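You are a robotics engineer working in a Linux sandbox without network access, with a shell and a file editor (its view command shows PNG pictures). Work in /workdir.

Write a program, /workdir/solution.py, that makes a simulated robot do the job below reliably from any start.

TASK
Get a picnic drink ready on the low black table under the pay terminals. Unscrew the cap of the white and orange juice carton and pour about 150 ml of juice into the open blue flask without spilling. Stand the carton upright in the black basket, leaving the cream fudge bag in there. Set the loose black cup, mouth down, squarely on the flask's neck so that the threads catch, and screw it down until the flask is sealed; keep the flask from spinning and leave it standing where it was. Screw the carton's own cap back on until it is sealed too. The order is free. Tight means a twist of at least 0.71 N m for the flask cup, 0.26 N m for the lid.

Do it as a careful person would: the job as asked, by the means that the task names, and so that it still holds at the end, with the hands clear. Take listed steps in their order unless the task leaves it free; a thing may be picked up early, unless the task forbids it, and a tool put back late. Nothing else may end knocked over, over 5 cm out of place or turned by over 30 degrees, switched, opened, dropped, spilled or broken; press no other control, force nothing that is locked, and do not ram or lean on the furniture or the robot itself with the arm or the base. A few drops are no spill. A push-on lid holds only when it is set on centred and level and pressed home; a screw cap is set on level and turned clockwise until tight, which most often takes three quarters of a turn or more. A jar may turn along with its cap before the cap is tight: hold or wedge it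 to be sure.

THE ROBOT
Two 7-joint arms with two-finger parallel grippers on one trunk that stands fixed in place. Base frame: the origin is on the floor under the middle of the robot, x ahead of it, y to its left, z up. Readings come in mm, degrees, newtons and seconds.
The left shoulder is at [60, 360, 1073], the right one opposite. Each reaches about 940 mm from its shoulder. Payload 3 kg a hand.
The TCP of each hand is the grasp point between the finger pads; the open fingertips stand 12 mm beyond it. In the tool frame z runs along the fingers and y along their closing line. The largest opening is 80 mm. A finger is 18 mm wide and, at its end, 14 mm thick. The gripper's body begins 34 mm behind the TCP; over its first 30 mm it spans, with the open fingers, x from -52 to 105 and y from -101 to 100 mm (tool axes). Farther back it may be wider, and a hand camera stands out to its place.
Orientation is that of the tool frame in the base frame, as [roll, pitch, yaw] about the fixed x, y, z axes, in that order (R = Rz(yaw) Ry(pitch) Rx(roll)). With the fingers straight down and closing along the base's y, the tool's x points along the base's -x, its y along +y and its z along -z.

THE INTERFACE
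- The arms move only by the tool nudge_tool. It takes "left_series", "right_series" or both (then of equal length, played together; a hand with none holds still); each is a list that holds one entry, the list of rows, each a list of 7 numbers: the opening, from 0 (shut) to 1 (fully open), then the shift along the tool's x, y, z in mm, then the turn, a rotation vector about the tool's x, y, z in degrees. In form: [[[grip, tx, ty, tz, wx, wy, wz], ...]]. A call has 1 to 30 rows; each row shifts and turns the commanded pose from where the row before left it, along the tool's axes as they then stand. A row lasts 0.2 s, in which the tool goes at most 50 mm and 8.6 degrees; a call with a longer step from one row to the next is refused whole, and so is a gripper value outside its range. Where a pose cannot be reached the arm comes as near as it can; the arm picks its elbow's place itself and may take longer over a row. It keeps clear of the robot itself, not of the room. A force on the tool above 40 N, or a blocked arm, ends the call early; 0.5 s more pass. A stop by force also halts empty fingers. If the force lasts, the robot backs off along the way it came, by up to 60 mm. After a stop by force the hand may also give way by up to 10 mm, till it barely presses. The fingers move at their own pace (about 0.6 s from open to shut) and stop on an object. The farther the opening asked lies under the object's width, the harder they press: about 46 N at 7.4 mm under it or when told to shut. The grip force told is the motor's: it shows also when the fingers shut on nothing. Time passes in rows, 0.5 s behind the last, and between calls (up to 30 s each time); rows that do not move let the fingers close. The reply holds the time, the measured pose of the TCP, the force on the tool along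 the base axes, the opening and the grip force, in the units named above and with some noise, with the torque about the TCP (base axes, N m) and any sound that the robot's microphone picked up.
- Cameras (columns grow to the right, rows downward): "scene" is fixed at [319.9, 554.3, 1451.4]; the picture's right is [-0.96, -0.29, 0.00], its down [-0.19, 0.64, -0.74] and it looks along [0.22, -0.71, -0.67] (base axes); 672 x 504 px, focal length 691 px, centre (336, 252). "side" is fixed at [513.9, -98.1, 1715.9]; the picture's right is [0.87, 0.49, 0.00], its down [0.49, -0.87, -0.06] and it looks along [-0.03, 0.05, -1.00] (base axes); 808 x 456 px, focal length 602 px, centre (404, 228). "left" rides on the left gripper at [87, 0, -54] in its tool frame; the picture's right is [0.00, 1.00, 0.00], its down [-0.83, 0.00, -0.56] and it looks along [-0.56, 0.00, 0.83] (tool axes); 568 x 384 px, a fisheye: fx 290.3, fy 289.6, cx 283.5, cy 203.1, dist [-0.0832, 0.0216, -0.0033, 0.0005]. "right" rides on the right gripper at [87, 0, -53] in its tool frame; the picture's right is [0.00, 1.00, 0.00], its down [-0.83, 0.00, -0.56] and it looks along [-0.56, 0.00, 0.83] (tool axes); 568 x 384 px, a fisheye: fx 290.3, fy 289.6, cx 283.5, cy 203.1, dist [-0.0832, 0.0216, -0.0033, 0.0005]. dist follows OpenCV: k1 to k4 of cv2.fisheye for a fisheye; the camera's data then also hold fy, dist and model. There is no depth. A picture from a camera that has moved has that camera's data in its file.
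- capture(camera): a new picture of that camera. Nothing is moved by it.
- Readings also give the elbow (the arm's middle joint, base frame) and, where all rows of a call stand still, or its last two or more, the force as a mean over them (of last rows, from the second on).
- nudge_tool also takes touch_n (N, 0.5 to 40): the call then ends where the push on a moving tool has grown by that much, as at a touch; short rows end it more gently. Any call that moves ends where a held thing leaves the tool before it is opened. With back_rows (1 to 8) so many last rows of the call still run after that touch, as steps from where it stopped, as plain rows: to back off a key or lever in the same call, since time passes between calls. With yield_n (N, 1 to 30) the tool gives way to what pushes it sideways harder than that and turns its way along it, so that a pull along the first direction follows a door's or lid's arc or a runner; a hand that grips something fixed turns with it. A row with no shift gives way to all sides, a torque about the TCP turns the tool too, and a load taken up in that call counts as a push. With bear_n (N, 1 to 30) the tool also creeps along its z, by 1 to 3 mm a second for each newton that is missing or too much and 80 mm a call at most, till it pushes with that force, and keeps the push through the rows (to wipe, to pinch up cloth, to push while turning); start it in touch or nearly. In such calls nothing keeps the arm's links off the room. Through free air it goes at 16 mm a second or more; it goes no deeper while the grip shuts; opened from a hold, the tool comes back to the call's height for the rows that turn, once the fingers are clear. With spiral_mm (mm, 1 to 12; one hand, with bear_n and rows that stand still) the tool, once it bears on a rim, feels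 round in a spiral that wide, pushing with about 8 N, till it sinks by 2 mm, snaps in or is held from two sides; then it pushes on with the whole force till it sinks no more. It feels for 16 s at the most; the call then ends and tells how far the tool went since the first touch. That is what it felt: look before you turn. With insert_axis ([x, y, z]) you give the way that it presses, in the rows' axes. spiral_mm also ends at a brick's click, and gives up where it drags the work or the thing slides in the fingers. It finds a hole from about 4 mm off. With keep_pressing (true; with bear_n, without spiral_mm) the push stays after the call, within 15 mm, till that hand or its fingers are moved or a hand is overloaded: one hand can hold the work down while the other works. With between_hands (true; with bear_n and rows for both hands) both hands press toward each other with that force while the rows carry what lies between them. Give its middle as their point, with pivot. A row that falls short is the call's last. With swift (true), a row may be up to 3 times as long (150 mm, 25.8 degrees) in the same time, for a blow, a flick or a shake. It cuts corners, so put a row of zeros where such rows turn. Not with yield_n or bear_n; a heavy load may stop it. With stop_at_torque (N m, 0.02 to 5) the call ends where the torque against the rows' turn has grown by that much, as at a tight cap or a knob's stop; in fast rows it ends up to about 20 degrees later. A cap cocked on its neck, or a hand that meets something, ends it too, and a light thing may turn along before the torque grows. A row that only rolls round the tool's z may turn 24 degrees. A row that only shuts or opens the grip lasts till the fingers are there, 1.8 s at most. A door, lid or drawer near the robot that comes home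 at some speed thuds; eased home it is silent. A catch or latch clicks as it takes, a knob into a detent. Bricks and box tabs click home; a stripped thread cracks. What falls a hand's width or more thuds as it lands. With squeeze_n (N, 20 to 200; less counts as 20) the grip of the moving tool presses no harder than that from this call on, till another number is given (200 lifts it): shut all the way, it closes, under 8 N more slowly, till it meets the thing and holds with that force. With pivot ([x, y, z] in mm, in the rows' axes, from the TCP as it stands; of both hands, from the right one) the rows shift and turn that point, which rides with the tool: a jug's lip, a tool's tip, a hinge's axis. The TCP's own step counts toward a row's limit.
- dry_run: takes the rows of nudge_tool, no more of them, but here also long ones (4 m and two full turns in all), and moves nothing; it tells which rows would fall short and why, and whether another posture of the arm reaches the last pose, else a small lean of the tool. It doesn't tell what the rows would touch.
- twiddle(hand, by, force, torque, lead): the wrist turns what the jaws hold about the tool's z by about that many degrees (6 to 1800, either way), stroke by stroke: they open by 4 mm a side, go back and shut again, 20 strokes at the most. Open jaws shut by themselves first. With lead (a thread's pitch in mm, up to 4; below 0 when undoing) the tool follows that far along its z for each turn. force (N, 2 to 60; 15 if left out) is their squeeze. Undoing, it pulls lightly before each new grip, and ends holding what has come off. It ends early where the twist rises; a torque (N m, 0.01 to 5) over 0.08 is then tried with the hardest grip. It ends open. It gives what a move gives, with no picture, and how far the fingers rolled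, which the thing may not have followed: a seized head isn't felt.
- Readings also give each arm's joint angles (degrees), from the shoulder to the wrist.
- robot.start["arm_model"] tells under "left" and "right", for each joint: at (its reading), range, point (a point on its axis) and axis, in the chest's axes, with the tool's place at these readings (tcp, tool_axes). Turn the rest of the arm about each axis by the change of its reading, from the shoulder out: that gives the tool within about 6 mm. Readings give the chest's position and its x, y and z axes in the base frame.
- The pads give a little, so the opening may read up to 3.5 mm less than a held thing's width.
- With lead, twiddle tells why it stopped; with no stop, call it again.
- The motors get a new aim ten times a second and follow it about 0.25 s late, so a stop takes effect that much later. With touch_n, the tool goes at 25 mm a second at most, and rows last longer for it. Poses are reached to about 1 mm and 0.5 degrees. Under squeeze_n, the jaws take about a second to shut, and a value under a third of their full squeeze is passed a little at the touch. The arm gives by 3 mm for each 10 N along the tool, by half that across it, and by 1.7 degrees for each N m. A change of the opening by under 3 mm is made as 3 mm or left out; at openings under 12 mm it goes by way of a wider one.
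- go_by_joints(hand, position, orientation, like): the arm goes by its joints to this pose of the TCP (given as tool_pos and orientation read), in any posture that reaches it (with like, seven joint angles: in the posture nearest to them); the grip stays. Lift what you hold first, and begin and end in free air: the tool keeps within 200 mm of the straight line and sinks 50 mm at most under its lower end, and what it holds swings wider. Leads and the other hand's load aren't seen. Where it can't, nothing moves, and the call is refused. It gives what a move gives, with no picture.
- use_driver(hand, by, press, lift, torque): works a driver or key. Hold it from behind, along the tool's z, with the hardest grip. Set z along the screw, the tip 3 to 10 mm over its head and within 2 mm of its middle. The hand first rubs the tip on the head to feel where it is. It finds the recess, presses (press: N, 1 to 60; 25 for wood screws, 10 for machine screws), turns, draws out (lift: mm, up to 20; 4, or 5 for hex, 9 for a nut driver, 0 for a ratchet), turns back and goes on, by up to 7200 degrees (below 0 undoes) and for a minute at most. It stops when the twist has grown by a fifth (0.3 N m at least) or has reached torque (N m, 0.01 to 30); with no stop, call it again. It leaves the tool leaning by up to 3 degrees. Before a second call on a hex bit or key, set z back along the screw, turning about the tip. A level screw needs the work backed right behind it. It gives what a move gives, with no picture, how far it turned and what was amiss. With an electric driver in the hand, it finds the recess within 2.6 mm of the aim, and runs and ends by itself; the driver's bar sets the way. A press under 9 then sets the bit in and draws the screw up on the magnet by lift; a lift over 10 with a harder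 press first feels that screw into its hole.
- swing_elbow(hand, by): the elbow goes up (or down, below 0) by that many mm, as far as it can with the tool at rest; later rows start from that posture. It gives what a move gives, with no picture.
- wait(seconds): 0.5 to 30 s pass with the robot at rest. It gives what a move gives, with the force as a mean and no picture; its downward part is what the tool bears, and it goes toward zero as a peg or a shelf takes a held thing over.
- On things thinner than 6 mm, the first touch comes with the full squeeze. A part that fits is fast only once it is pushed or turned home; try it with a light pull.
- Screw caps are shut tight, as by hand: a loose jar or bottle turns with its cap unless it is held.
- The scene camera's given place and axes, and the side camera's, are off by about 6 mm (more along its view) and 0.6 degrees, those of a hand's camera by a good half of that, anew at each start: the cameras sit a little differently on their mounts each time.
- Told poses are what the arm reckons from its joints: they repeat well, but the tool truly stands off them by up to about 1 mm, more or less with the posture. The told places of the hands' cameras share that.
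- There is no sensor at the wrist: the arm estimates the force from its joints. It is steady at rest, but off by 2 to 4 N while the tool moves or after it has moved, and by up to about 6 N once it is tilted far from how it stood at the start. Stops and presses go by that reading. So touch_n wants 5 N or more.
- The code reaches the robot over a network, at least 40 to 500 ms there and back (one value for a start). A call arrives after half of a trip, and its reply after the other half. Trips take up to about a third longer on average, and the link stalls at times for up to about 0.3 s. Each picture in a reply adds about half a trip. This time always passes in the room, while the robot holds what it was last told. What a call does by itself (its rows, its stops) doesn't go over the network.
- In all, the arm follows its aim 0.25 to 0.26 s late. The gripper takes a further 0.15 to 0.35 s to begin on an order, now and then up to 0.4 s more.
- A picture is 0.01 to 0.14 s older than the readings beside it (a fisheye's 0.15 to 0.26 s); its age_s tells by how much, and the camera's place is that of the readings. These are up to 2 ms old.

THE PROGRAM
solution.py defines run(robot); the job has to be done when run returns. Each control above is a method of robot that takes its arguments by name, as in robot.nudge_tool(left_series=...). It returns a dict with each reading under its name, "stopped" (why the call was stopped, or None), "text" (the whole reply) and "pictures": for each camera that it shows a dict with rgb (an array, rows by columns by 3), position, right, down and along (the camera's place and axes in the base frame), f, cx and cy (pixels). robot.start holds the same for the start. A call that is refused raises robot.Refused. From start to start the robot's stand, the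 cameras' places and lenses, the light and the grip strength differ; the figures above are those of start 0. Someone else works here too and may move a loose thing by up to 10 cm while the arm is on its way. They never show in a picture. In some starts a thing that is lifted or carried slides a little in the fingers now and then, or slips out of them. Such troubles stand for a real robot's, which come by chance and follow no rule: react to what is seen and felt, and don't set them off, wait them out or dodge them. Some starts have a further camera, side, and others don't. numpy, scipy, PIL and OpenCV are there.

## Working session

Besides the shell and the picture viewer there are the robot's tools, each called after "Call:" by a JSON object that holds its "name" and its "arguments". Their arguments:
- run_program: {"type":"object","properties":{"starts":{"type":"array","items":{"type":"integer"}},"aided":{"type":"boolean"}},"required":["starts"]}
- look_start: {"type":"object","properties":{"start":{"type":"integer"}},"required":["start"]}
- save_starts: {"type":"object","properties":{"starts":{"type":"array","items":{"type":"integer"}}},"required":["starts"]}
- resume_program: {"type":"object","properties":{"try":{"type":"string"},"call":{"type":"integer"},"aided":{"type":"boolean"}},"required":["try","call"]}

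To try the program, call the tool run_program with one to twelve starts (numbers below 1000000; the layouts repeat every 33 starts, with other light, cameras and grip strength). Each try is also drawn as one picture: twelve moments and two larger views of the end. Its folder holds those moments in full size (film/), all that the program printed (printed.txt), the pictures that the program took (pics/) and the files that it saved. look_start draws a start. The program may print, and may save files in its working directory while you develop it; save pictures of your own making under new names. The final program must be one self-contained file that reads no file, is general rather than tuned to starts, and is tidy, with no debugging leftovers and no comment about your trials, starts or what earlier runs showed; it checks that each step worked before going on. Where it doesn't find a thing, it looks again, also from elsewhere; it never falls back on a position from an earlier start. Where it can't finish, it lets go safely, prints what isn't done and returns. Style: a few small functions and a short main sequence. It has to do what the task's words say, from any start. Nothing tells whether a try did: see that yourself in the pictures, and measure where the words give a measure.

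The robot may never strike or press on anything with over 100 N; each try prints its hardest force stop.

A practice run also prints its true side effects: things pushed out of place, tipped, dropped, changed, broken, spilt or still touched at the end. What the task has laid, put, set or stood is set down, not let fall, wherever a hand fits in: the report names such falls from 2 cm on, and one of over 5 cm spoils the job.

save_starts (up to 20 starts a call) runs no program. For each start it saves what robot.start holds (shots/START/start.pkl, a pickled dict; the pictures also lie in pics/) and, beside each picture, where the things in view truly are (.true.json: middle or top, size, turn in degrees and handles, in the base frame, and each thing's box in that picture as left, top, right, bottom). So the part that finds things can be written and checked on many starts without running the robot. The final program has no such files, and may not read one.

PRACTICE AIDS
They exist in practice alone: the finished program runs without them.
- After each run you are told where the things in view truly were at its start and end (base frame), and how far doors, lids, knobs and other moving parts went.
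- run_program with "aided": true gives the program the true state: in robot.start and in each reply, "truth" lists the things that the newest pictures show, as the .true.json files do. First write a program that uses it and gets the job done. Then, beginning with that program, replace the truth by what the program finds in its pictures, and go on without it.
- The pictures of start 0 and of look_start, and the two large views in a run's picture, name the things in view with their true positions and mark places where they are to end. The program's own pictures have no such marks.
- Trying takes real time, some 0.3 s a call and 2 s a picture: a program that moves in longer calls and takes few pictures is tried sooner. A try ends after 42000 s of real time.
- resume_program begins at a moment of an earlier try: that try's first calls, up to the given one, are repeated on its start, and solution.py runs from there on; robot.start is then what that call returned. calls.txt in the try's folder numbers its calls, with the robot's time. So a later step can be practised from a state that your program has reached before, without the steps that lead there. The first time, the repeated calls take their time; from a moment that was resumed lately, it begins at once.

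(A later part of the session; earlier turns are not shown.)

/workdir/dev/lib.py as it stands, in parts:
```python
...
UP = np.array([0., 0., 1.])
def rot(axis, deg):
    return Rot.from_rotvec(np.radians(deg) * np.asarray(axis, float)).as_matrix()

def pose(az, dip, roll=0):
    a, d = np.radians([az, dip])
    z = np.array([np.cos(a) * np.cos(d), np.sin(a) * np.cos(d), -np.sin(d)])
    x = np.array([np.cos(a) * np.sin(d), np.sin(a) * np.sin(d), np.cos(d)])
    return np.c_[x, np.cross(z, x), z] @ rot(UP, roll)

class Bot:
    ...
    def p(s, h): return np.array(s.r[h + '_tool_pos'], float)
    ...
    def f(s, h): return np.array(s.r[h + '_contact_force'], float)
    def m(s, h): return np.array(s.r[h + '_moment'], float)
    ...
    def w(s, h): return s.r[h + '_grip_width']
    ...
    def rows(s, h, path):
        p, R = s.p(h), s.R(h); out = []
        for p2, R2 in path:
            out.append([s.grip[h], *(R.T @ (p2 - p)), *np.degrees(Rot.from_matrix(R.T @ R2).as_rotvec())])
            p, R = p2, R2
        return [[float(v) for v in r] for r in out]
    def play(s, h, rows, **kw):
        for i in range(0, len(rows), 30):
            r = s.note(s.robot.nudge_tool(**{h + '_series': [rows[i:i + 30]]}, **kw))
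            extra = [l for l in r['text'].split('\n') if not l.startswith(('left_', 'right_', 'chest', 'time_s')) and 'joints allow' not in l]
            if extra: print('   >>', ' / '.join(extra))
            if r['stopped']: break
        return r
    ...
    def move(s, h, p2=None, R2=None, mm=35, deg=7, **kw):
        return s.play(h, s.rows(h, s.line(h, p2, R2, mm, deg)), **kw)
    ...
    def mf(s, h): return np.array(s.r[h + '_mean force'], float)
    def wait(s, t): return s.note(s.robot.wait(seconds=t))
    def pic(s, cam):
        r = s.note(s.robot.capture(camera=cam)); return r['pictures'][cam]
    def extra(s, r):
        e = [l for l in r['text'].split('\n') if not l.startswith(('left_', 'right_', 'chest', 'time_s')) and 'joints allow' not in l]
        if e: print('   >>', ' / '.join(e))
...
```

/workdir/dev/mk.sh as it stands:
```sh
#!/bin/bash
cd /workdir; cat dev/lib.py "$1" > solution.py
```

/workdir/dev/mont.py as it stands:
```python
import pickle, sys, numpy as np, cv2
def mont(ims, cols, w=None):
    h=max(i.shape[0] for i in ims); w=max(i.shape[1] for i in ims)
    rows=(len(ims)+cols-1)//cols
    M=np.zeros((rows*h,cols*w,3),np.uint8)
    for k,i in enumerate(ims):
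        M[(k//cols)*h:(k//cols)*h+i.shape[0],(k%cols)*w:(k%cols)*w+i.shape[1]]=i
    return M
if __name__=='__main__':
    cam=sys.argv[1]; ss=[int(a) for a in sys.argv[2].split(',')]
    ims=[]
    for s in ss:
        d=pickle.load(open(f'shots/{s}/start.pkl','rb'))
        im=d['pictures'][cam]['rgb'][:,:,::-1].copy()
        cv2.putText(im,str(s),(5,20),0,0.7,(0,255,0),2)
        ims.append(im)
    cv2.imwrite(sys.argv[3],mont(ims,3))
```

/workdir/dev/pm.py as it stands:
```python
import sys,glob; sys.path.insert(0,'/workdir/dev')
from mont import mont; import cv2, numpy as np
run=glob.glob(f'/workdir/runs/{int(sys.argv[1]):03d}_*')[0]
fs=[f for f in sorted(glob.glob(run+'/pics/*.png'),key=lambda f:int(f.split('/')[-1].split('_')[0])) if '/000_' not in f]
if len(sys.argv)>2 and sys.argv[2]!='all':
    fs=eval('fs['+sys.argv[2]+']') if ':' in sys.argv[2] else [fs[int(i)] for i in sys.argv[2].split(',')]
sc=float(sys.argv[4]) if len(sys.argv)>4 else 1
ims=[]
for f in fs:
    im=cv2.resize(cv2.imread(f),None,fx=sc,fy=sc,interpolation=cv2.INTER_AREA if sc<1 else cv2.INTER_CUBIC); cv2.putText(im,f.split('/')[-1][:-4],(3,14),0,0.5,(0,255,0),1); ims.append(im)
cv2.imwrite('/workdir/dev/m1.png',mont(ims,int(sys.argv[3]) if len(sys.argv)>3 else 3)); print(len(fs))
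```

View /workdir/dev/m1.png

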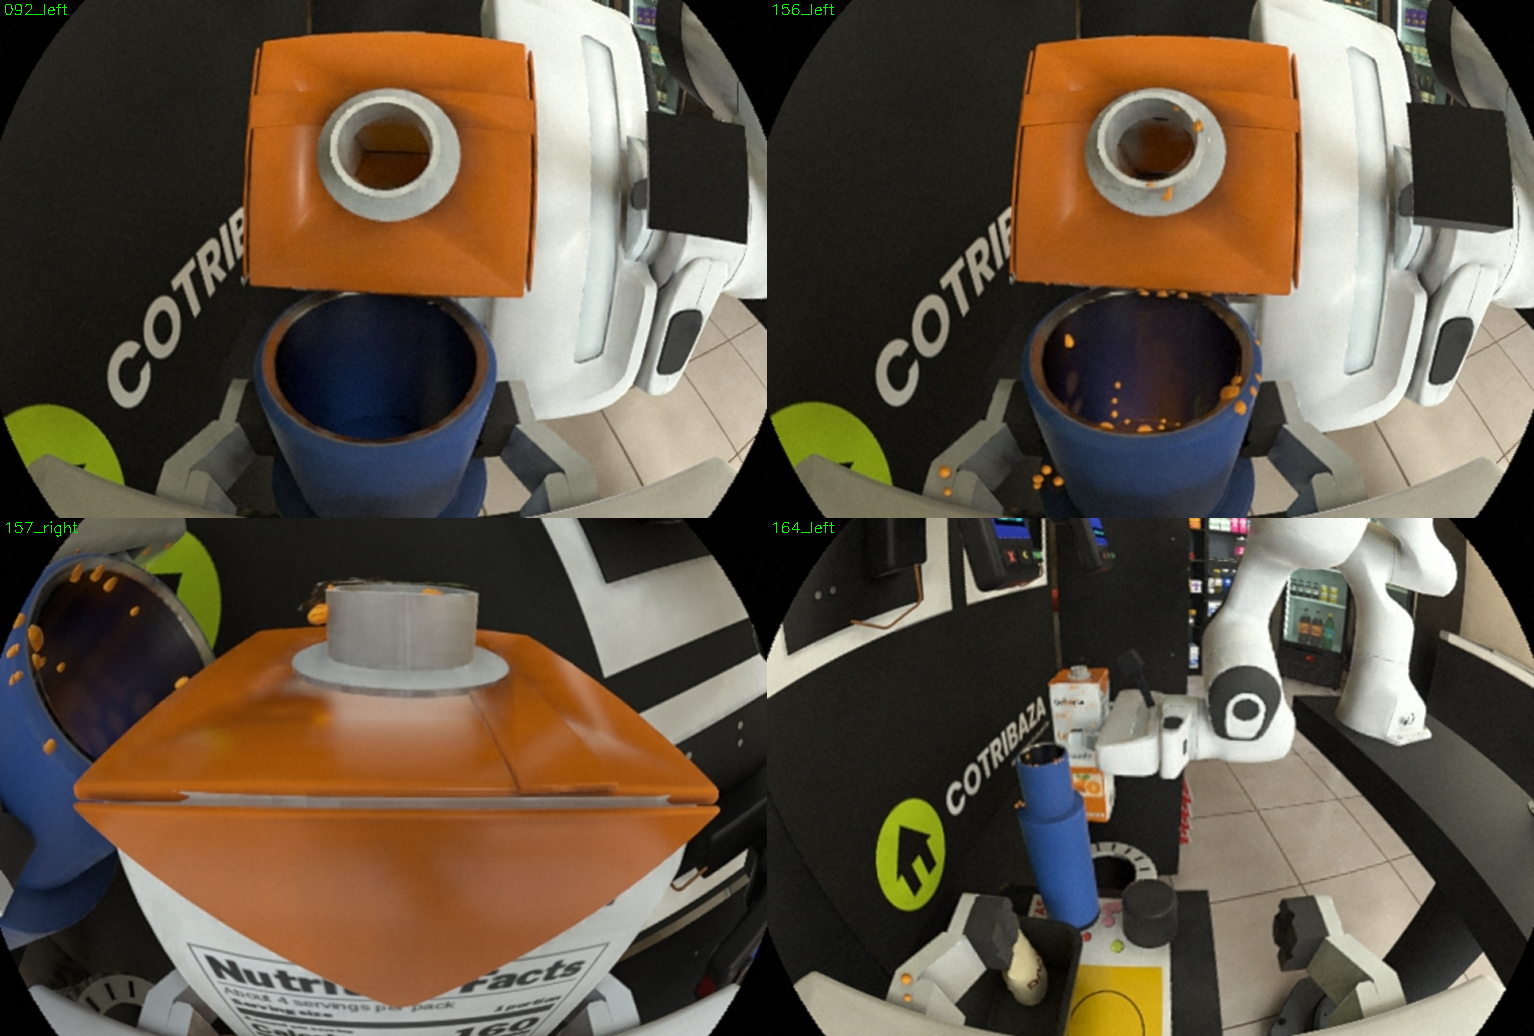

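```bash
cd /workdir; cat > dev/e7.py <<'E'

def run(robot):
    b = Bot(robot); L, Rr = 'left', 'right'
    Rl = pose(-15, 0); M = np.array([619, -194, 813.]); fw = -Rl[:, 1]
    def at(t, a=6):
        Rt = Rl @ rot(UP, -t); s, c = np.sin(np.radians(max(t, 60))), np.cos(np.radians(max(t, 60)))
        h = 7 + 14 * c + 34.5 * s + max(0, -a - 14 * s + 34.5 * c + 27.5) * c / s
        lip = M + h * UP - (a + max(0, 72 - t) * 2.1) * fw
        return lip - 89 * Rt[:, 0] - 4 * Rt[:, 2], Rt
    b.move(Rr, *at(0))
    for t0 in range(0, 60, 15):
        b.play(Rr, b.rows(Rr, [at(t) for t in range(t0 + 3, t0 + 16, 3)])); print(t0, b.f(L))
    w0 = []
    for t in range(62, 80, 2):
        b.move(Rr, *at(t)); w0.append(b.f(L)[2]); print(t, b.f(L), b.m(L))
    w0 = np.mean(w0[-3:]); k = 0
    for t in range(80, 100):
        b.move(Rr, *at(t)); g = (w0 - b.f(L)[2]) / 0.0102
        print(f"{b.r['time_s']:.1f} t{t} ml {g:.0f} fl {b.f(L)} {b.m(L)} {b.p(L)} fr {b.f(Rr)} w {b.w(Rr)}")
        b.pic(L)
        if t % 3 == 0: b.pic(Rr)
        for i in range(2 if t > 83 else 0):
            b.wait(1); g = (w0 - b.mf(L)[2]) / 0.0102; print(f"   {b.r['time_s']:.1f} ml {g:.0f} {b.mf(L)} {b.m(L)}"); b.extra(b.r)
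            if g > 140: break
        if g > 140: break
    b.play(Rr, b.rows(Rr, [at(u) for u in np.arange(t - 2, 72, -2)]))
    for i in range(3):
        b.wait(1); print(f"   {b.r['time_s']:.1f} ml {(w0 - b.mf(L)[2]) / 0.0102:.0f}")
    b.pic(L); b.pic(Rr)
E
dev/mk.sh dev/e7.py
```

```text
(no output)
```

Call:
{"name": "resume_program", "arguments": {"try": "runs/008_start0", "call": 59, "aided": true}}

```text
start 0: the program ran to its end; ended at 245 s after 99 calls; force stops 0; side effects: open juice tipped; flask is still touched; open juice is still touched; picture: runs/009_start0/film.png
truly, at the start (base frame, mm): juice carton middle [570.0, 80.0, 672.0], turned 180.0 degrees; vacuum flask middle [619.0, -195.0, 682.0], turned 180.0 degrees; black plastic basket top [693.0, 6.0, 558.0], turned -101.0 degrees; left terminal finish key middle [616.0, -261.0, 1010.0], slid to -0.0 (shut 0.0, open 3.0); left terminal remove key middle [625.0, -233.0, 1010.0], slid to -0.0 (shut 0.0, open 3.0); left terminal cancel key middle [634.0, -206.0, 1010.0], slid to -0.0 (shut 0.0, open 3.0); lid middle [570.0, 80.0, 787.0], turned 180.0 degrees; right terminal cancel key middle [531.0, -519.0, 1010.0], slid to -0.0 (shut 0.0, open 3.0); right terminal remove key middle [521.0, -547.0, 1010.0], slid to -0.0 (shut 0.0, open 3.0)
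truly, at the end (base frame, mm): juice carton middle [587.0, -311.0, 827.0], turned 165.0 degrees; vacuum flask middle [619.0, -195.0, 688.0], turned -180.0 degrees; black plastic basket top [692.0, 6.0, 558.0], turned -100.0 degrees; left terminal finish key middle [616.0, -261.0, 1010.0], slid to -0.0 (shut 0.0, open 3.0); left terminal remove key middle [625.0, -233.0, 1010.0], slid to -0.0 (shut 0.0, open 3.0); left terminal cancel key middle [634.0, -206.0, 1010.0], slid to -0.0 (shut 0.0, open 3.0); flask cup middle [517.0, -150.0, 589.0], turned 180.0 degrees; fudge bag middle [681.0, -71.0, 604.0], turned -98.0 degrees; laminated offer sheet middle [612.0, -45.0, 555.0], turned -101.0 degrees; black plastic basket middle [692.0, 6.0, 598.0], turned -104.0 degrees; right terminal cancel key middle [531.0, -519.0, 1010.0], slid to -0.0 (shut 0.0, open 3.0); right terminal remove key middle [521.0, -547.0, 1010.0], slid to -0.0 (shut 0.0, open 3.0); right terminal finish key middle [512.0, -574.0, 1010.0], slid to -0.0 (shut 0.0, open 3.0); lid middle [570.0, 83.0, 561.0], turned -70.0 degrees
truly, parts that move: left terminal finish key slides from 0 (shut) to 3 (open) mm: -0 at the start, -0 to -0 on the way, -0 at the end; left terminal remove key slides from 0 (shut) to 3 (open) mm: -0 at the start, -0 to -0 on the way, -0 at the end; left terminal cancel key slides from 0 (shut) to 3 (open) mm: -0 at the start, -0 to -0 on the way, -0 at the end; right terminal cancel key slides from 0 (shut) to 3 (open) mm: -0 at the start, -0 to -0 on the way, -0 at the end; right terminal remove key slides from 0 (shut) to 3 (open) mm: -0 at the start, -0 to -0 on the way, -0 at the end; right terminal finish key slides from 0 (shut) to 3 (open) mm: -0 at the start, -0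 to -0 on the way, -0 at the end
79.7 ml -84 [ 1.35  4.38 -4.68] [ 0.   -0.01 -0.21]
180.7 t89 ml -92 fl [ 1.4  4.3 -4.6] [ 0.01 -0.02 -0.22] [ 619.1 -192.1  786.1] fr [-1.1  0.4 -3.5] w 65.5
   182.9 ml -87 [ 1.39  4.34 -4.65] [ 0.01 -0.02 -0.23]
   184.7 ml -86 [ 1.39  4.33 -4.66] [ 0.   -0.01 -0.21]
185.8 t90 ml -82 fl [ 1.4  4.2 -4.7] [ 0.   -0.01 -0.22] [ 619.1 -192.1  786.1] fr [-0.8  1.6 -2.7] w 65.5
   188.3 ml -85 [ 1.39  4.27 -4.67] [ 0.01 -0.02 -0.21]
   190.1 ml -86 [ 1.38  4.25 -4.66] [ 0.01 -0.01 -0.22]
191.1 t91 ml -82 fl [ 1.4  4.3 -4.7] [ 0.   -0.01 -0.22] [ 619.1 -192.1  786.1] fr [ 0.3  1.8 -2.9] w 65.5
   193.3 ml -78 [ 1.36  4.25 -4.74] [ 0.01 -0.01 -0.22]
   195.0 ml -75 [ 1.32  4.27 -4.77] [ 0.   -0.01 -0.21]
196.0 t92 ml -82 fl [ 1.3  4.3 -4.7] [ 0.01 -0.01 -0.21] [ 619.1 -192.1  786.1] fr [-0.2  1.5 -2.2] w 65.5
   198.2 ml -67 [ 1.31  4.3  -4.85] [ 0.01 -0.01 -0.22]
   199.9 ml -64 [ 1.28  4.31 -4.88] [ 0.01 -0.01 -0.21]
200.9 t93 ml -62 fl [ 1.3  4.4 -4.9] [ 0.01  0.   -0.21] [ 619.1 -192.1  786.1] fr [ 0.6  1.4 -2.4] w 65.5
   203.4 ml -52 [ 1.32  4.33 -5.  ] [ 0.02  0.   -0.21]
   205.2 ml -46 [ 1.32  4.31 -5.06] [ 0.01 -0.01 -0.21]
206.2 t94 ml -33 fl [ 1.4  4.2 -5.2] [-0.01 -0.01 -0.21] [ 619.1 -192.1  786. ] fr [ 0.4  1.1 -1.2] w 65.5
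   208.4 ml -31 [ 1.32  4.36 -5.22] [ 0.   -0.01 -0.21]
   210.1 ml -22 [ 1.32  4.34 -5.31] [ 0.02 -0.01 -0.2 ]
211.1 t95 ml -3 fl [ 1.4  4.3 -5.5] [ 0.03 -0.02 -0.21] [ 619.1 -192.1  786. ] fr [-0.2  1.7 -0.9] w 65.5
   213.3 ml -4 [ 1.33  4.29 -5.49] [ 0.02 -0.01 -0.21]
   215.0 ml 4 [ 1.36  4.26 -5.57] [ 0.01 -0.02 -0.21]
216.0 t96 ml -111 fl [ 2.1  4.2 -4.4] [ 0.06  0.05 -0.19] [ 619.  -192.1  786. ] fr [-0.7  1.7 -1.3] w 65.5
   218.7 ml -94 [ 2.07  4.21 -4.57] [ 0.06  0.06 -0.18]
   220.5 ml -87 [ 2.02  4.22 -4.65] [ 0.03  0.06 -0.18]
221.4 t97 ml -52 fl [ 2.4  3.8 -5. ] [ 0.03  0.04 -0.26] [ 619.1 -192.1  785.9] fr [-0.9  2.1 -1.5] w 65.5
   223.6 ml -37 [ 2.45  3.74 -5.16] [ 0.02  0.03 -0.26]
   225.4 ml -27 [ 2.44  3.73 -5.26] [ 0.05  0.03 -0.26]
226.4 t98 ml -13 fl [ 2.4  3.7 -5.4] [ 0.03  0.04 -0.26] [ 619.1 -192.1  785.8] fr [-1.1  1.7 -1.6] w 65.5
   228.6 ml -3 [ 2.46  3.74 -5.5 ] [ 0.04  0.04 -0.27]
   230.3 ml 8 [ 2.47  3.77 -5.61] [ 0.01  0.03 -0.28]
231.3 t99 ml 16 fl [ 2.5  3.8 -5.7] [ 0.02  0.04 -0.27] [ 619.1 -192.1  785.8] fr [-1.5  1.6 -0.6] w 65.5
   234.0 ml 27 [ 2.45  3.8  -5.81] [ 0.02  0.03 -0.26]
   235.8 ml 34 [ 2.45  3.83 -5.88] [ 0.02  0.04 -0.27]
   241.0 ml 167
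   242.7 ml 167
   244.5 ml 167
```

```bash
cd /workdir; head -c 4500 runs/009_start0/printed.txt; python3 dev/pm.py 9 8: 5 0.55
```

```text
0 [ 1.2  5.5 -5.4]
15 [ 1.4  4.8 -6. ]
30 [ 1.2  5.1 -5.6]
45 [ 0.2  5.2 -5.5]
62 [ 0.1  5.3 -5.4] [-0.16 -0.08  0.  ]
64 [ 0.3  5.2 -5.5] [-0.16 -0.07 -0.01]
66 [ 0.3  4.8 -5.2] [-0.15 -0.05 -0.02]
68 [ 0.3  4.8 -5.3] [-0.15 -0.04 -0.02]
70 [ 0.5  4.5 -5.6] [-0.15  0.06 -0.08]
72 [ 0.6  4.4 -5.8] [-0.16  0.07 -0.09]
74 [ 0.6  4.4 -5.7] [-0.16  0.06 -0.09]
76 [ 1.   4.2 -5.4] [-0.17 -0.01 -0.05]
78 [ 1.   4.3 -5.5] [-0.19 -0.01 -0.06]
149.3 t80 ml -92 fl [ 1.3  4.4 -4.6] [ 0.01 -0.01 -0.2 ] [ 619.1 -192.1  786.1] fr [-1.6  2.6 -4.4] w 65.5
150.7 t81 ml -82 fl [ 1.4  4.4 -4.7] [ 0.   -0.01 -0.21] [ 619.1 -192.1  786.1] fr [-2.3  1.6 -4.3] w 65.5
152.4 t82 ml -92 fl [ 1.4  4.5 -4.6] [ 0.    0.   -0.21] [ 619.1 -192.1  786.2] fr [-1.9  1.2 -4.3] w 65.5
153.8 t83 ml -92 fl [ 1.4  4.4 -4.6] [ 0.01 -0.01 -0.21] [ 619.1 -192.1  786.1] fr [-1.9  0.5 -3.6] w 65.5
155.2 t84 ml -92 fl [ 1.4  4.5 -4.6] [ 0.01  0.   -0.2 ] [ 619.1 -192.1  786.1] fr [-1.6  0.5 -3.9] w 65.5
   157.8 ml -91 [ 1.35  4.43 -4.61] [ 0.   -0.01 -0.21]
   159.5 ml -91 [ 1.36  4.44 -4.61] [ 0.   0.  -0.2]
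160.5 t85 ml -92 fl [ 1.4  4.5 -4.6] [ 0.   -0.01 -0.2 ] [ 619.1 -192.1  786.1] fr [-1.6  1.2 -3.9] w 65.5
   162.6 ml -92 [ 1.4   4.45 -4.6 ] [ 0.    0.   -0.21]
   164.5 ml -90 [ 1.42  4.43 -4.62] [-0.01 -0.01 -0.2 ]
165.5 t86 ml -92 fl [ 1.4  4.3 -4.6] [ 0.   -0.01 -0.2 ] [ 619.1 -192.1  786.1] fr [-2.1  0.7 -3.7] w 65.5
   167.6 ml -89 [ 1.41  4.4  -4.63] [ 0.01  0.   -0.21]
   169.4 ml -88 [ 1.4   4.41 -4.64] [ 0.01 -0.01 -0.2 ]
170.4 t87 ml -92 fl [ 1.4  4.4 -4.6] [ 0.01 -0.01 -0.21] [ 619.1 -192.1  786.2] fr [-1.8  0.6 -3.8] w 65.5
   173.0 ml -86 [ 1.37  4.42 -4.66] [ 0.   -0.01 -0.2 ]
   174.8 ml -86 [ 1.4   4.4  -4.66] [ 0.   -0.01 -0.21]
175.8 t88 ml -82 fl [ 1.4  4.4 -4.7] [-0.01 -0.01 -0.21] [ 619.1 -192.1  786.1] fr [-1.8  1.1 -3.4] w 65.5
   178.0 ml -85 [ 1.37  4.37 -4.67] [ 0.   -0.01 -0.21]
   179.7 ml -84 [ 1.35  4.38 -4.68] [ 0.   -0.01 -0.21]
180.7 t89 ml -92 fl [ 1.4  4.3 -4.6] [ 0.01 -0.02 -0.22] [ 619.1 -192.1  786.1] fr [-1.1  0.4 -3.5] w 65.5
   182.9 ml -87 [ 1.39  4.34 -4.65] [ 0.01 -0.02 -0.23]
   184.7 ml -86 [ 1.39  4.33 -4.66] [ 0.   -0.01 -0.21]
185.8 t90 ml -82 fl [ 1.4  4.2 -4.7] [ 0.   -0.01 -0.22] [ 619.1 -192.1  786.1] fr [-0.8  1.6 -2.7] w 65.5
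   188.3 ml -85 [ 1.39  4.27 -4.67] [ 0.01 -0.02 -0.21]
   190.1 ml -86 [ 1.38  4.25 -4.66] [ 0.01 -0.01 -0.22]
191.1 t91 ml -82 fl [ 1.4  4.3 -4.7] [ 0.   -0.01 -0.22] [ 619.1 -192.1  786.1] fr [ 0.3  1.8 -2.9] w 65.5
   193.3 ml -78 [ 1.36  4.25 -4.74] [ 0.01 -0.01 -0.22]
   195.0 ml -75 [ 1.32  4.27 -4.77] [ 0.   -0.01 -0.21]
196.0 t92 ml -82 fl [ 1.3  4.3 -4.7] [ 0.01 -0.01 -0.21] [ 619.1 -192.1  786.1] fr [-0.2  1.5 -2.2] w 65.5
   198.2 ml -67 [ 1.31  4.3  -4.85] [ 0.01 -0.01 -0.22]
   199.9 ml -64 [ 1.28  4.31 -4.88] [ 0.01 -0.01 -0.21]
200.9 t93 ml -62 fl [ 1.3  4.4 -4.9] [ 0.01  0.   -0.21] [ 619.1 -192.1  786.1] fr [ 0.6  1.4 -2.4] w 65.5
   203.4 ml -52 [ 1.32  4.33 -5.  ] [ 0.02  0.   -0.21]
   205.2 ml -46 [ 1.32  4.31 -5.06] [ 0.01 -0.01 -0.21]
206.2 t94 ml -33 fl [ 1.4  4.2 -5.2] [-0.01 -0.01 -0.21] [ 619.1 -192.1  786. ] fr [ 0.4  1.1 -1.2] w 65.5
   208.4 ml -31 [ 1.32  4.36 -5.22] [ 0.   -0.01 -0.21]
   210.1 ml -22 [ 1.32  4.34 -5.31] [ 0.02 -0.01 -0.2 ]
211.1 t95 ml -3 fl [ 1.4  4.3 -5.5] [ 0.03 -0.02 -0.21] [ 619.1 -192.1  786. ] fr [-0.2  1.7 -0.9] w 65.5
   213.3 ml -4 [ 1.33  4.29 -5.49] [ 0.02 -0.01 -0.21]
   215.0 ml 4 [ 1.36  4.26 -5.57] [ 0.01 -0.02 -0.21]
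216.0 t96 ml -111 fl [ 2.1  4.2 -4.4] [ 0.06  0.05 -0.19] [ 619.  -192.1  786. ] fr [-0.7  1.7 -1.3] w 65.5
   218.7 ml -94 [ 2.07  4.21 -4.57] [ 0.06  0.06 -0.18]
   220.5 ml -87 [ 2.02  4.22 -4.65] [ 0.03  0.06 -0.18]
221.4 t97 ml -52 fl [ 2.4  3.8 -5. ] [ 0.03  0.04 -0.26] [ 619.1 -192.1  785.9] fr [-0.9  2.1 -1.5] w 65.5
   223.6 ml -37 [ 2.45  3.74 -5.16] [ 0.02  0.03 -0.26]
   225.4 ml -27 [ 2.44  3.73 -5.26] [ 0.05  0.03 -0.26]
226.4 t98 ml -13 fl [ 2.4  3.7 -5.4] [ 0.03  0.04 -0.26] [ 619.1 -192.1  785.8] fr [-1.1  1.7 -1.6] w 65.5
   228.6 ml -3 [ 2.46  3.74 -5.5 ] [ 0.04  0.04 -0.27]
   230.3 ml 8 [ 2.47  3.77 -5.61] [ 0.01  0.03 -0.28]
231.3 t99 ml 16 fl [ 2.5  3.8 -5.7] [ 0.02  0.04 -0.27] [ 619.1 -192.1  785.8] fr [-1.5  1.6 -0.6] w 65.5
   234.0 ml 27 [ 2.45  3.8  -5.81] [ 0.02  0.03 -0.26]
   235.8 ml 34 [ 2.45  3.83 -5.88] [ 0.02  0.04 -0.27]
   241.0 ml 167
   242.7 ml 167
   244.5 ml 167
21
```

View /workdir/dev/m1.png

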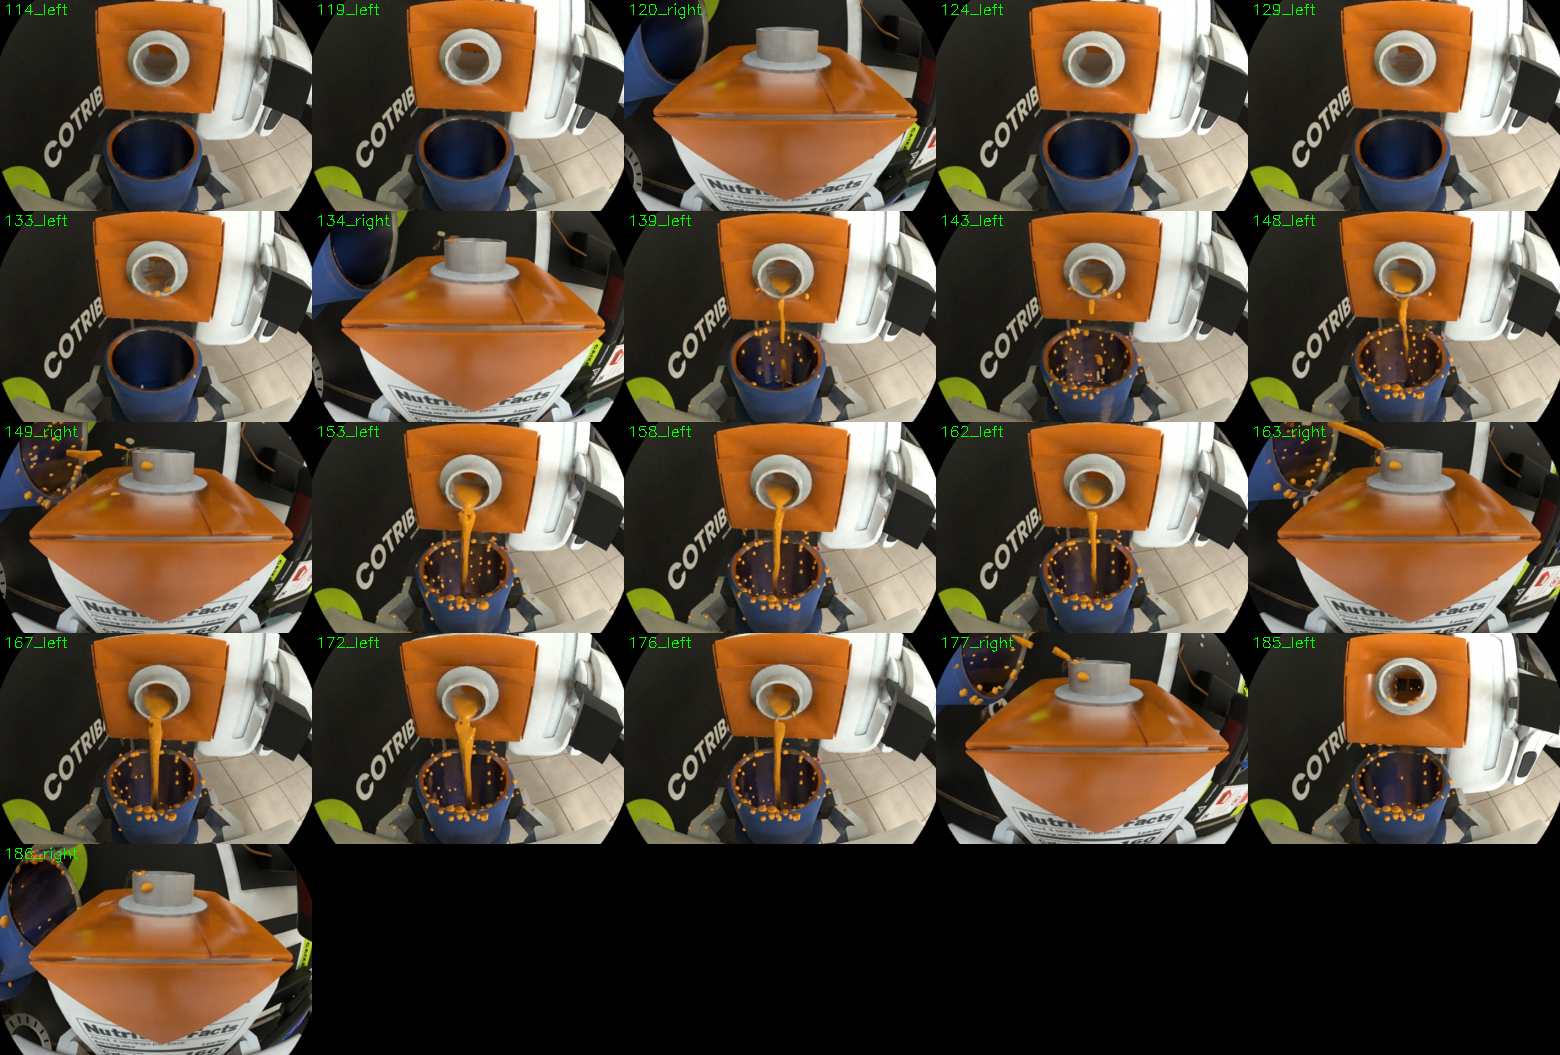

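```bash
cd /workdir; ls -l --time-style=full-iso runs/009_start0 runs/009_start0/film | cut -c24-; ls -l --time-style=full-iso runs/009_start0/pics/*.png | cut -c24- | head -40;  ls -l --time-style=full-iso runs/008_start0 runs/007_start0 runs/006_start0 runs/005_start0 dev/e*.py| cut -c24-; ls -l --time-style=full-iso pics | head -70 | cut -c24-; cat runs/009_start0/pics/158_left.json; uptime
```

```text
t    3093 1970-01-01 00:00:00.000000000 +0000 calls.txt
t    4096 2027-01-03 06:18:51.196051931 +0000 film
t 1293228 1970-01-01 00:00:00.000000000 +0000 film.png
t    4096 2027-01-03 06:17:05.200785683 +0000 pics
t    4407 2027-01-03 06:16:57.442226737 +0000 printed.txt
t    5276 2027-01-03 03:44:33.724481443 +0000 solution.py



t 220076 1970-01-01 00:00:00.000000000 +0000 00_0s.png
t 181804 1970-01-01 00:00:00.000000000 +0000 01_19s.png
t 196120 1970-01-01 00:00:00.000000000 +0000 02_31s.png
t 199082 1970-01-01 00:00:00.000000000 +0000 03_74s.png
t 199757 1970-01-01 00:00:00.000000000 +0000 04_86s.png
t 207217 1970-01-01 00:00:00.000000000 +0000 05_106s.png
t 183368 1970-01-01 00:00:00.000000000 +0000 06_119s.png
t 205445 1970-01-01 00:00:00.000000000 +0000 07_142s.png
t 204944 1970-01-01 00:00:00.000000000 +0000 08_158s.png
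t 205920 1970-01-01 00:00:00.000000000 +0000 09_188s.png
t 206869 1970-01-01 00:00:00.000000000 +0000 10_211s.png
t 218616 1970-01-01 00:00:00.000000000 +0000 11_245s.png
t 323824 1970-01-01 00:00:00.000000000 +0000 runs/009_start0/pics/095_left.png
t 325860 1970-01-01 00:00:00.000000000 +0000 runs/009_start0/pics/097_left.png
t 285869 1970-01-01 00:00:00.000000000 +0000 runs/009_start0/pics/098_right.png
t 326264 1970-01-01 00:00:00.000000000 +0000 runs/009_start0/pics/100_left.png
t 324877 1970-01-01 00:00:00.000000000 +0000 runs/009_start0/pics/102_left.png
t 326171 1970-01-01 00:00:00.000000000 +0000 runs/009_start0/pics/104_left.png
t 289959 1970-01-01 00:00:00.000000000 +0000 runs/009_start0/pics/105_right.png
t 326760 1970-01-01 00:00:00.000000000 +0000 runs/009_start0/pics/110_left.png
t 325259 1970-01-01 00:00:00.000000000 +0000 runs/009_start0/pics/114_left.png
t 326544 1970-01-01 00:00:00.000000000 +0000 runs/009_start0/pics/119_left.png
t 288089 1970-01-01 00:00:00.000000000 +0000 runs/009_start0/pics/120_right.png
t 326646 1970-01-01 00:00:00.000000000 +0000 runs/009_start0/pics/124_left.png
t 326736 1970-01-01 00:00:00.000000000 +0000 runs/009_start0/pics/129_left.png
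t 327291 1970-01-01 00:00:00.000000000 +0000 runs/009_start0/pics/133_left.png
t 291928 1970-01-01 00:00:00.000000000 +0000 runs/009_start0/pics/134_right.png
t 331624 1970-01-01 00:00:00.000000000 +0000 runs/009_start0/pics/139_left.png
t 334210 1970-01-01 00:00:00.000000000 +0000 runs/009_start0/pics/143_left.png
t 335725 1970-01-01 00:00:00.000000000 +0000 runs/009_start0/pics/148_left.png
t 299096 1970-01-01 00:00:00.000000000 +0000 runs/009_start0/pics/149_right.png
t 335894 1970-01-01 00:00:00.000000000 +0000 runs/009_start0/pics/153_left.png
t 335116 1970-01-01 00:00:00.000000000 +0000 runs/009_start0/pics/158_left.png
t 335541 1970-01-01 00:00:00.000000000 +0000 runs/009_start0/pics/162_left.png
t 300374 1970-01-01 00:00:00.000000000 +0000 runs/009_start0/pics/163_right.png
t 333549 1970-01-01 00:00:00.000000000 +0000 runs/009_start0/pics/167_left.png
t 335614 1970-01-01 00:00:00.000000000 +0000 runs/009_start0/pics/172_left.png
t 335299 1970-01-01 00:00:00.000000000 +0000 runs/009_start0/pics/176_left.png
t 299619 1970-01-01 00:00:00.000000000 +0000 runs/009_start0/pics/177_right.png
t 333158 1970-01-01 00:00:00.000000000 +0000 runs/009_start0/pics/185_left.png
t 295972 1970-01-01 00:00:00.000000000 +0000 runs/009_start0/pics/186_right.png
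t 1500 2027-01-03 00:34:57.480198233 +0000 dev/e1.py
t 1028 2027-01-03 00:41:15.143590629 +0000 dev/e2.py
t 1326 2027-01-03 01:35:24.707886838 +0000 dev/e3.py
t  426 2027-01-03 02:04:59.786481735 +0000 dev/e4.py
t  982 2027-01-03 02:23:18.051953531 +0000 dev/e5.py
t 4066 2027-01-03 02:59:34.088588911 +0000 dev/e6.py
t 1431 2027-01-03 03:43:43.559466023 +0000 dev/e7.py



t     644 1970-01-01 00:00:00.000000000 +0000 calls.txt
t    4096 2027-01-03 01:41:29.528799289 +0000 film
t 1105270 1970-01-01 00:00:00.000000000 +0000 film.png
t    4096 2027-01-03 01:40:03.214138408 +0000 pics
t    5052 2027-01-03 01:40:00.614138894 +0000 printed.txt
t    5085 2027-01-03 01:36:18.969794020 +0000 solution.py



t     794 1970-01-01 00:00:00.000000000 +0000 calls.txt
t    4096 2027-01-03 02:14:07.900711341 +0000 film
t 1239546 1970-01-01 00:00:00.000000000 +0000 film.png
t    4096 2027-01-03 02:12:43.039342466 +0000 pics
t    1106 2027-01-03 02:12:33.972715559 +0000 printed.txt
t    4271 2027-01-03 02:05:43.302240333 +0000 solution.py



t    1640 1970-01-01 00:00:00.000000000 +0000 calls.txt
t    4096 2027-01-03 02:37:17.808648922 +0000 film
t 1277301 1970-01-01 00:00:00.000000000 +0000 film.png
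t    4096 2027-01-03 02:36:13.970318217 +0000 pics
t    5231 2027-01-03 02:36:13.992651788 +0000 printed.txt
t    4827 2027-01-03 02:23:43.678966422 +0000 solution.py



t    2870 1970-01-01 00:00:00.000000000 +0000 calls.txt
t    4096 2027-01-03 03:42:30.836473192 +0000 film
t 1216428 1970-01-01 00:00:00.000000000 +0000 film.png
t    4096 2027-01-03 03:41:22.016937721 +0000 pics
t    8424 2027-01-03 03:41:22.028476282 +0000 printed.txt
t    7911 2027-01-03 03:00:22.188586751 +0000 solution.py

{"position": [630.4, -139.5, 872.8], "right": [-0.9848, 0.1734, 0.0013], "down": [0.0967, 0.5553, -0.8261], "along": [-0.1439, -0.8134, -0.5636], "f": 290.3, "cx": 283.5, "cy": 203.1, "fy": 289.6, "dist": [-0.0832, 0.0216, -0.0033, 0.0005], "model": "fisheye", "age_s": 0.195} 06:21:43 up  8:17,  0 users,  load average: 0.10, 0.05, 0.01
```

```bash
cd /workdir; for r in runs/*; do echo $r; tail -1 $r/calls.txt; grep -c capture $r/calls.txt; stat -c '%y %n' $r/solution.py $r/printed.txt $r/film; done; cat runs/007_start0/calls.txt | tr '\n' ';'; ls -la pics | head; ls -la /workdir /tmp | head -60
```

```text
runs/003_start0
37 85.3 s dry_run
6
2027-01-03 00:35:33.783325670 +0000 runs/003_start0/solution.py
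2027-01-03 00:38:39.355557257 +0000 runs/003_start0/printed.txt
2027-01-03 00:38:51.156968074 +0000 runs/003_start0/film
runs/004_start1
47 171.7 s wait
1
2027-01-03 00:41:48.690426904 +0000 runs/004_start1/solution.py
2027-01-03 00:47:18.632079154 +0000 runs/004_start1/printed.txt
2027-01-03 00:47:31.696944697 +0000 runs/004_start1/film
runs/005_start0
33 43.6 s capture
9
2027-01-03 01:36:18.969794020 +0000 runs/005_start0/solution.py
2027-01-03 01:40:00.614138894 +0000 runs/005_start0/printed.txt
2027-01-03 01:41:29.528799289 +0000 runs/005_start0/film
runs/006_start0
41 84.3 s capture
13
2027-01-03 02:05:43.302240333 +0000 runs/006_start0/solution.py
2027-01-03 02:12:33.972715559 +0000 runs/006_start0/printed.txt
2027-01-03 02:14:07.900711341 +0000 runs/006_start0/film
runs/007_start0
85 149.1 s capture
25
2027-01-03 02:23:43.678966422 +0000 runs/007_start0/solution.py
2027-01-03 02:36:13.992651788 +0000 runs/007_start0/printed.txt
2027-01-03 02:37:17.808648922 +0000 runs/007_start0/film
runs/008_start0
138 219.1 s capture
26
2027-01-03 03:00:22.188586751 +0000 runs/008_start0/solution.py
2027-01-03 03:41:22.028476282 +0000 runs/008_start0/printed.txt
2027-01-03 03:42:30.836473192 +0000 runs/008_start0/film
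runs/009_start0
158 245.2 s capture
47
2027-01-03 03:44:33.724481443 +0000 runs/009_start0/solution.py
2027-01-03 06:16:57.442226737 +0000 runs/009_start0/printed.txt
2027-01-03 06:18:51.196051931 +0000 runs/009_start0/film
1 1.3 s nudge_tool;2 3.2 s nudge_tool;3 6.2 s go_by_joints;4 6.5 s capture;5 8.0 s nudge_tool;6 10.0 s nudge_tool;7 10.2 s capture;8 11.3 s nudge_tool;9 12.9 s nudge_tool;10 14.7 s nudge_tool;11 16.5 s wait;12 16.8 s capture;13 18.3 s nudge_tool;14 20.2 s go_by_joints;15 20.4 s capture;16 23.5 s nudge_tool;17 23.8 s capture;18 25.4 s nudge_tool;19 25.7 s capture;20 28.3 s nudge_tool;21 28.6 s capture;22 30.1 s nudge_tool;23 31.9 s wait;24 32.1 s capture;25 33.6 s nudge_tool;26 35.0 s nudge_tool;27 36.4 s nudge_tool;28 37.7 s nudge_tool;29 39.2 s nudge_tool;30 40.5 s nudge_tool;31 41.9 s nudge_tool;32 43.3 s nudge_tool;33 62.0 s twiddle;34 62.3 s capture;35 79.7 s twiddle;36 80.0 s capture;37 82.0 s nudge_tool;38 82.3 s capture;39 82.8 s capture;40 84.1 s nudge_tool;41 86.8 s nudge_tool;42 94.6 s go_by_joints;43 96.4 s wait;44 97.9 s nudge_tool;45 99.7 s wait;46 101.0 s nudge_tool;47 102.8 s wait;48 103.1 s capture;49 104.9 s nudge_tool;50 107.0 s nudge_tool;51 109.7 s nudge_tool;52 110.0 s capture;53 111.5 s nudge_tool;54 113.2 s wait;55 113.5 s capture;56 115.0 s nudge_tool;57 116.8 s wait;58 117.0 s capture;59 118.5 s nudge_tool;60 120.3 s wait;61 120.6 s capture;62 122.1 s nudge_tool;63 123.8 s wait;64 124.1 s capture;65 125.6 s nudge_tool;66 127.4 s wait;67 127.7 s capture;68 129.2 s nudge_tool;69 131.0 s wait;70 131.3 s capture;71 132.7 s nudge_tool;72 134.5 s wait;73 134.8 s capture;74 136.3 s nudge_tool;75 138.1 s wait;76 138.3 s capture;77 139.9 s nudge_tool;78 141.7 s wait;79 141.9 s capture;80 143.4 s nudge_tool;81 145.2 s wait;82 145.5 s capture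;83 147.1 s nudge_tool;84 148.8 s wait;85 149.1 s capture;total 8
drwxr-xr-x 2 agent agent 4096 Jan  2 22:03 .
drwxr-xr-x 7 agent agent 4096 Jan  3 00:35 ..
/tmp:
total 52
drwxrwxrwt  5 root  root   4096 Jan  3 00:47 .
drwxr-xr-x 22 root  root   4096 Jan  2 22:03 ..
-rw-r--r--  1 agent agent 30756 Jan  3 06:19 .kept.list
drwx------  3 agent agent  4096 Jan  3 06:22 bash_jobs.1000
drwxrwx--x  2   643   643  4096 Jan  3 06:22 bash_tool_700c0779-3126-42b4-8e3e-9dd1c8df89eb
drwxr-xr-x  3   643   643  4096 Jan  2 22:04 line_io_timeout_responses

/workdir:
total 36
drwxr-xr-x  7 agent agent 4096 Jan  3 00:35 .
drwxr-xr-x 22 root  root  4096 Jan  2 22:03 ..
drwxr-xr-x  2 agent agent 4096 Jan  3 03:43 dev
drwxr-xr-x  2 agent agent 4096 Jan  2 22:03 pics
drwxr-xr-x  9 agent agent 4096 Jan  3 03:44 runs
drwxr-xr-x 35 agent agent 4096 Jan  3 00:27 shots
-rw-r--r--  1 agent agent 5276 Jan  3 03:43 solution.py
drwxr-xr-x  3 agent agent 4096 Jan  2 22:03 start0
```

```bash
cd /workdir; python3 dev/pm.py 9 17,20,23,24,27,28 3 0.92
```

```text
6
```

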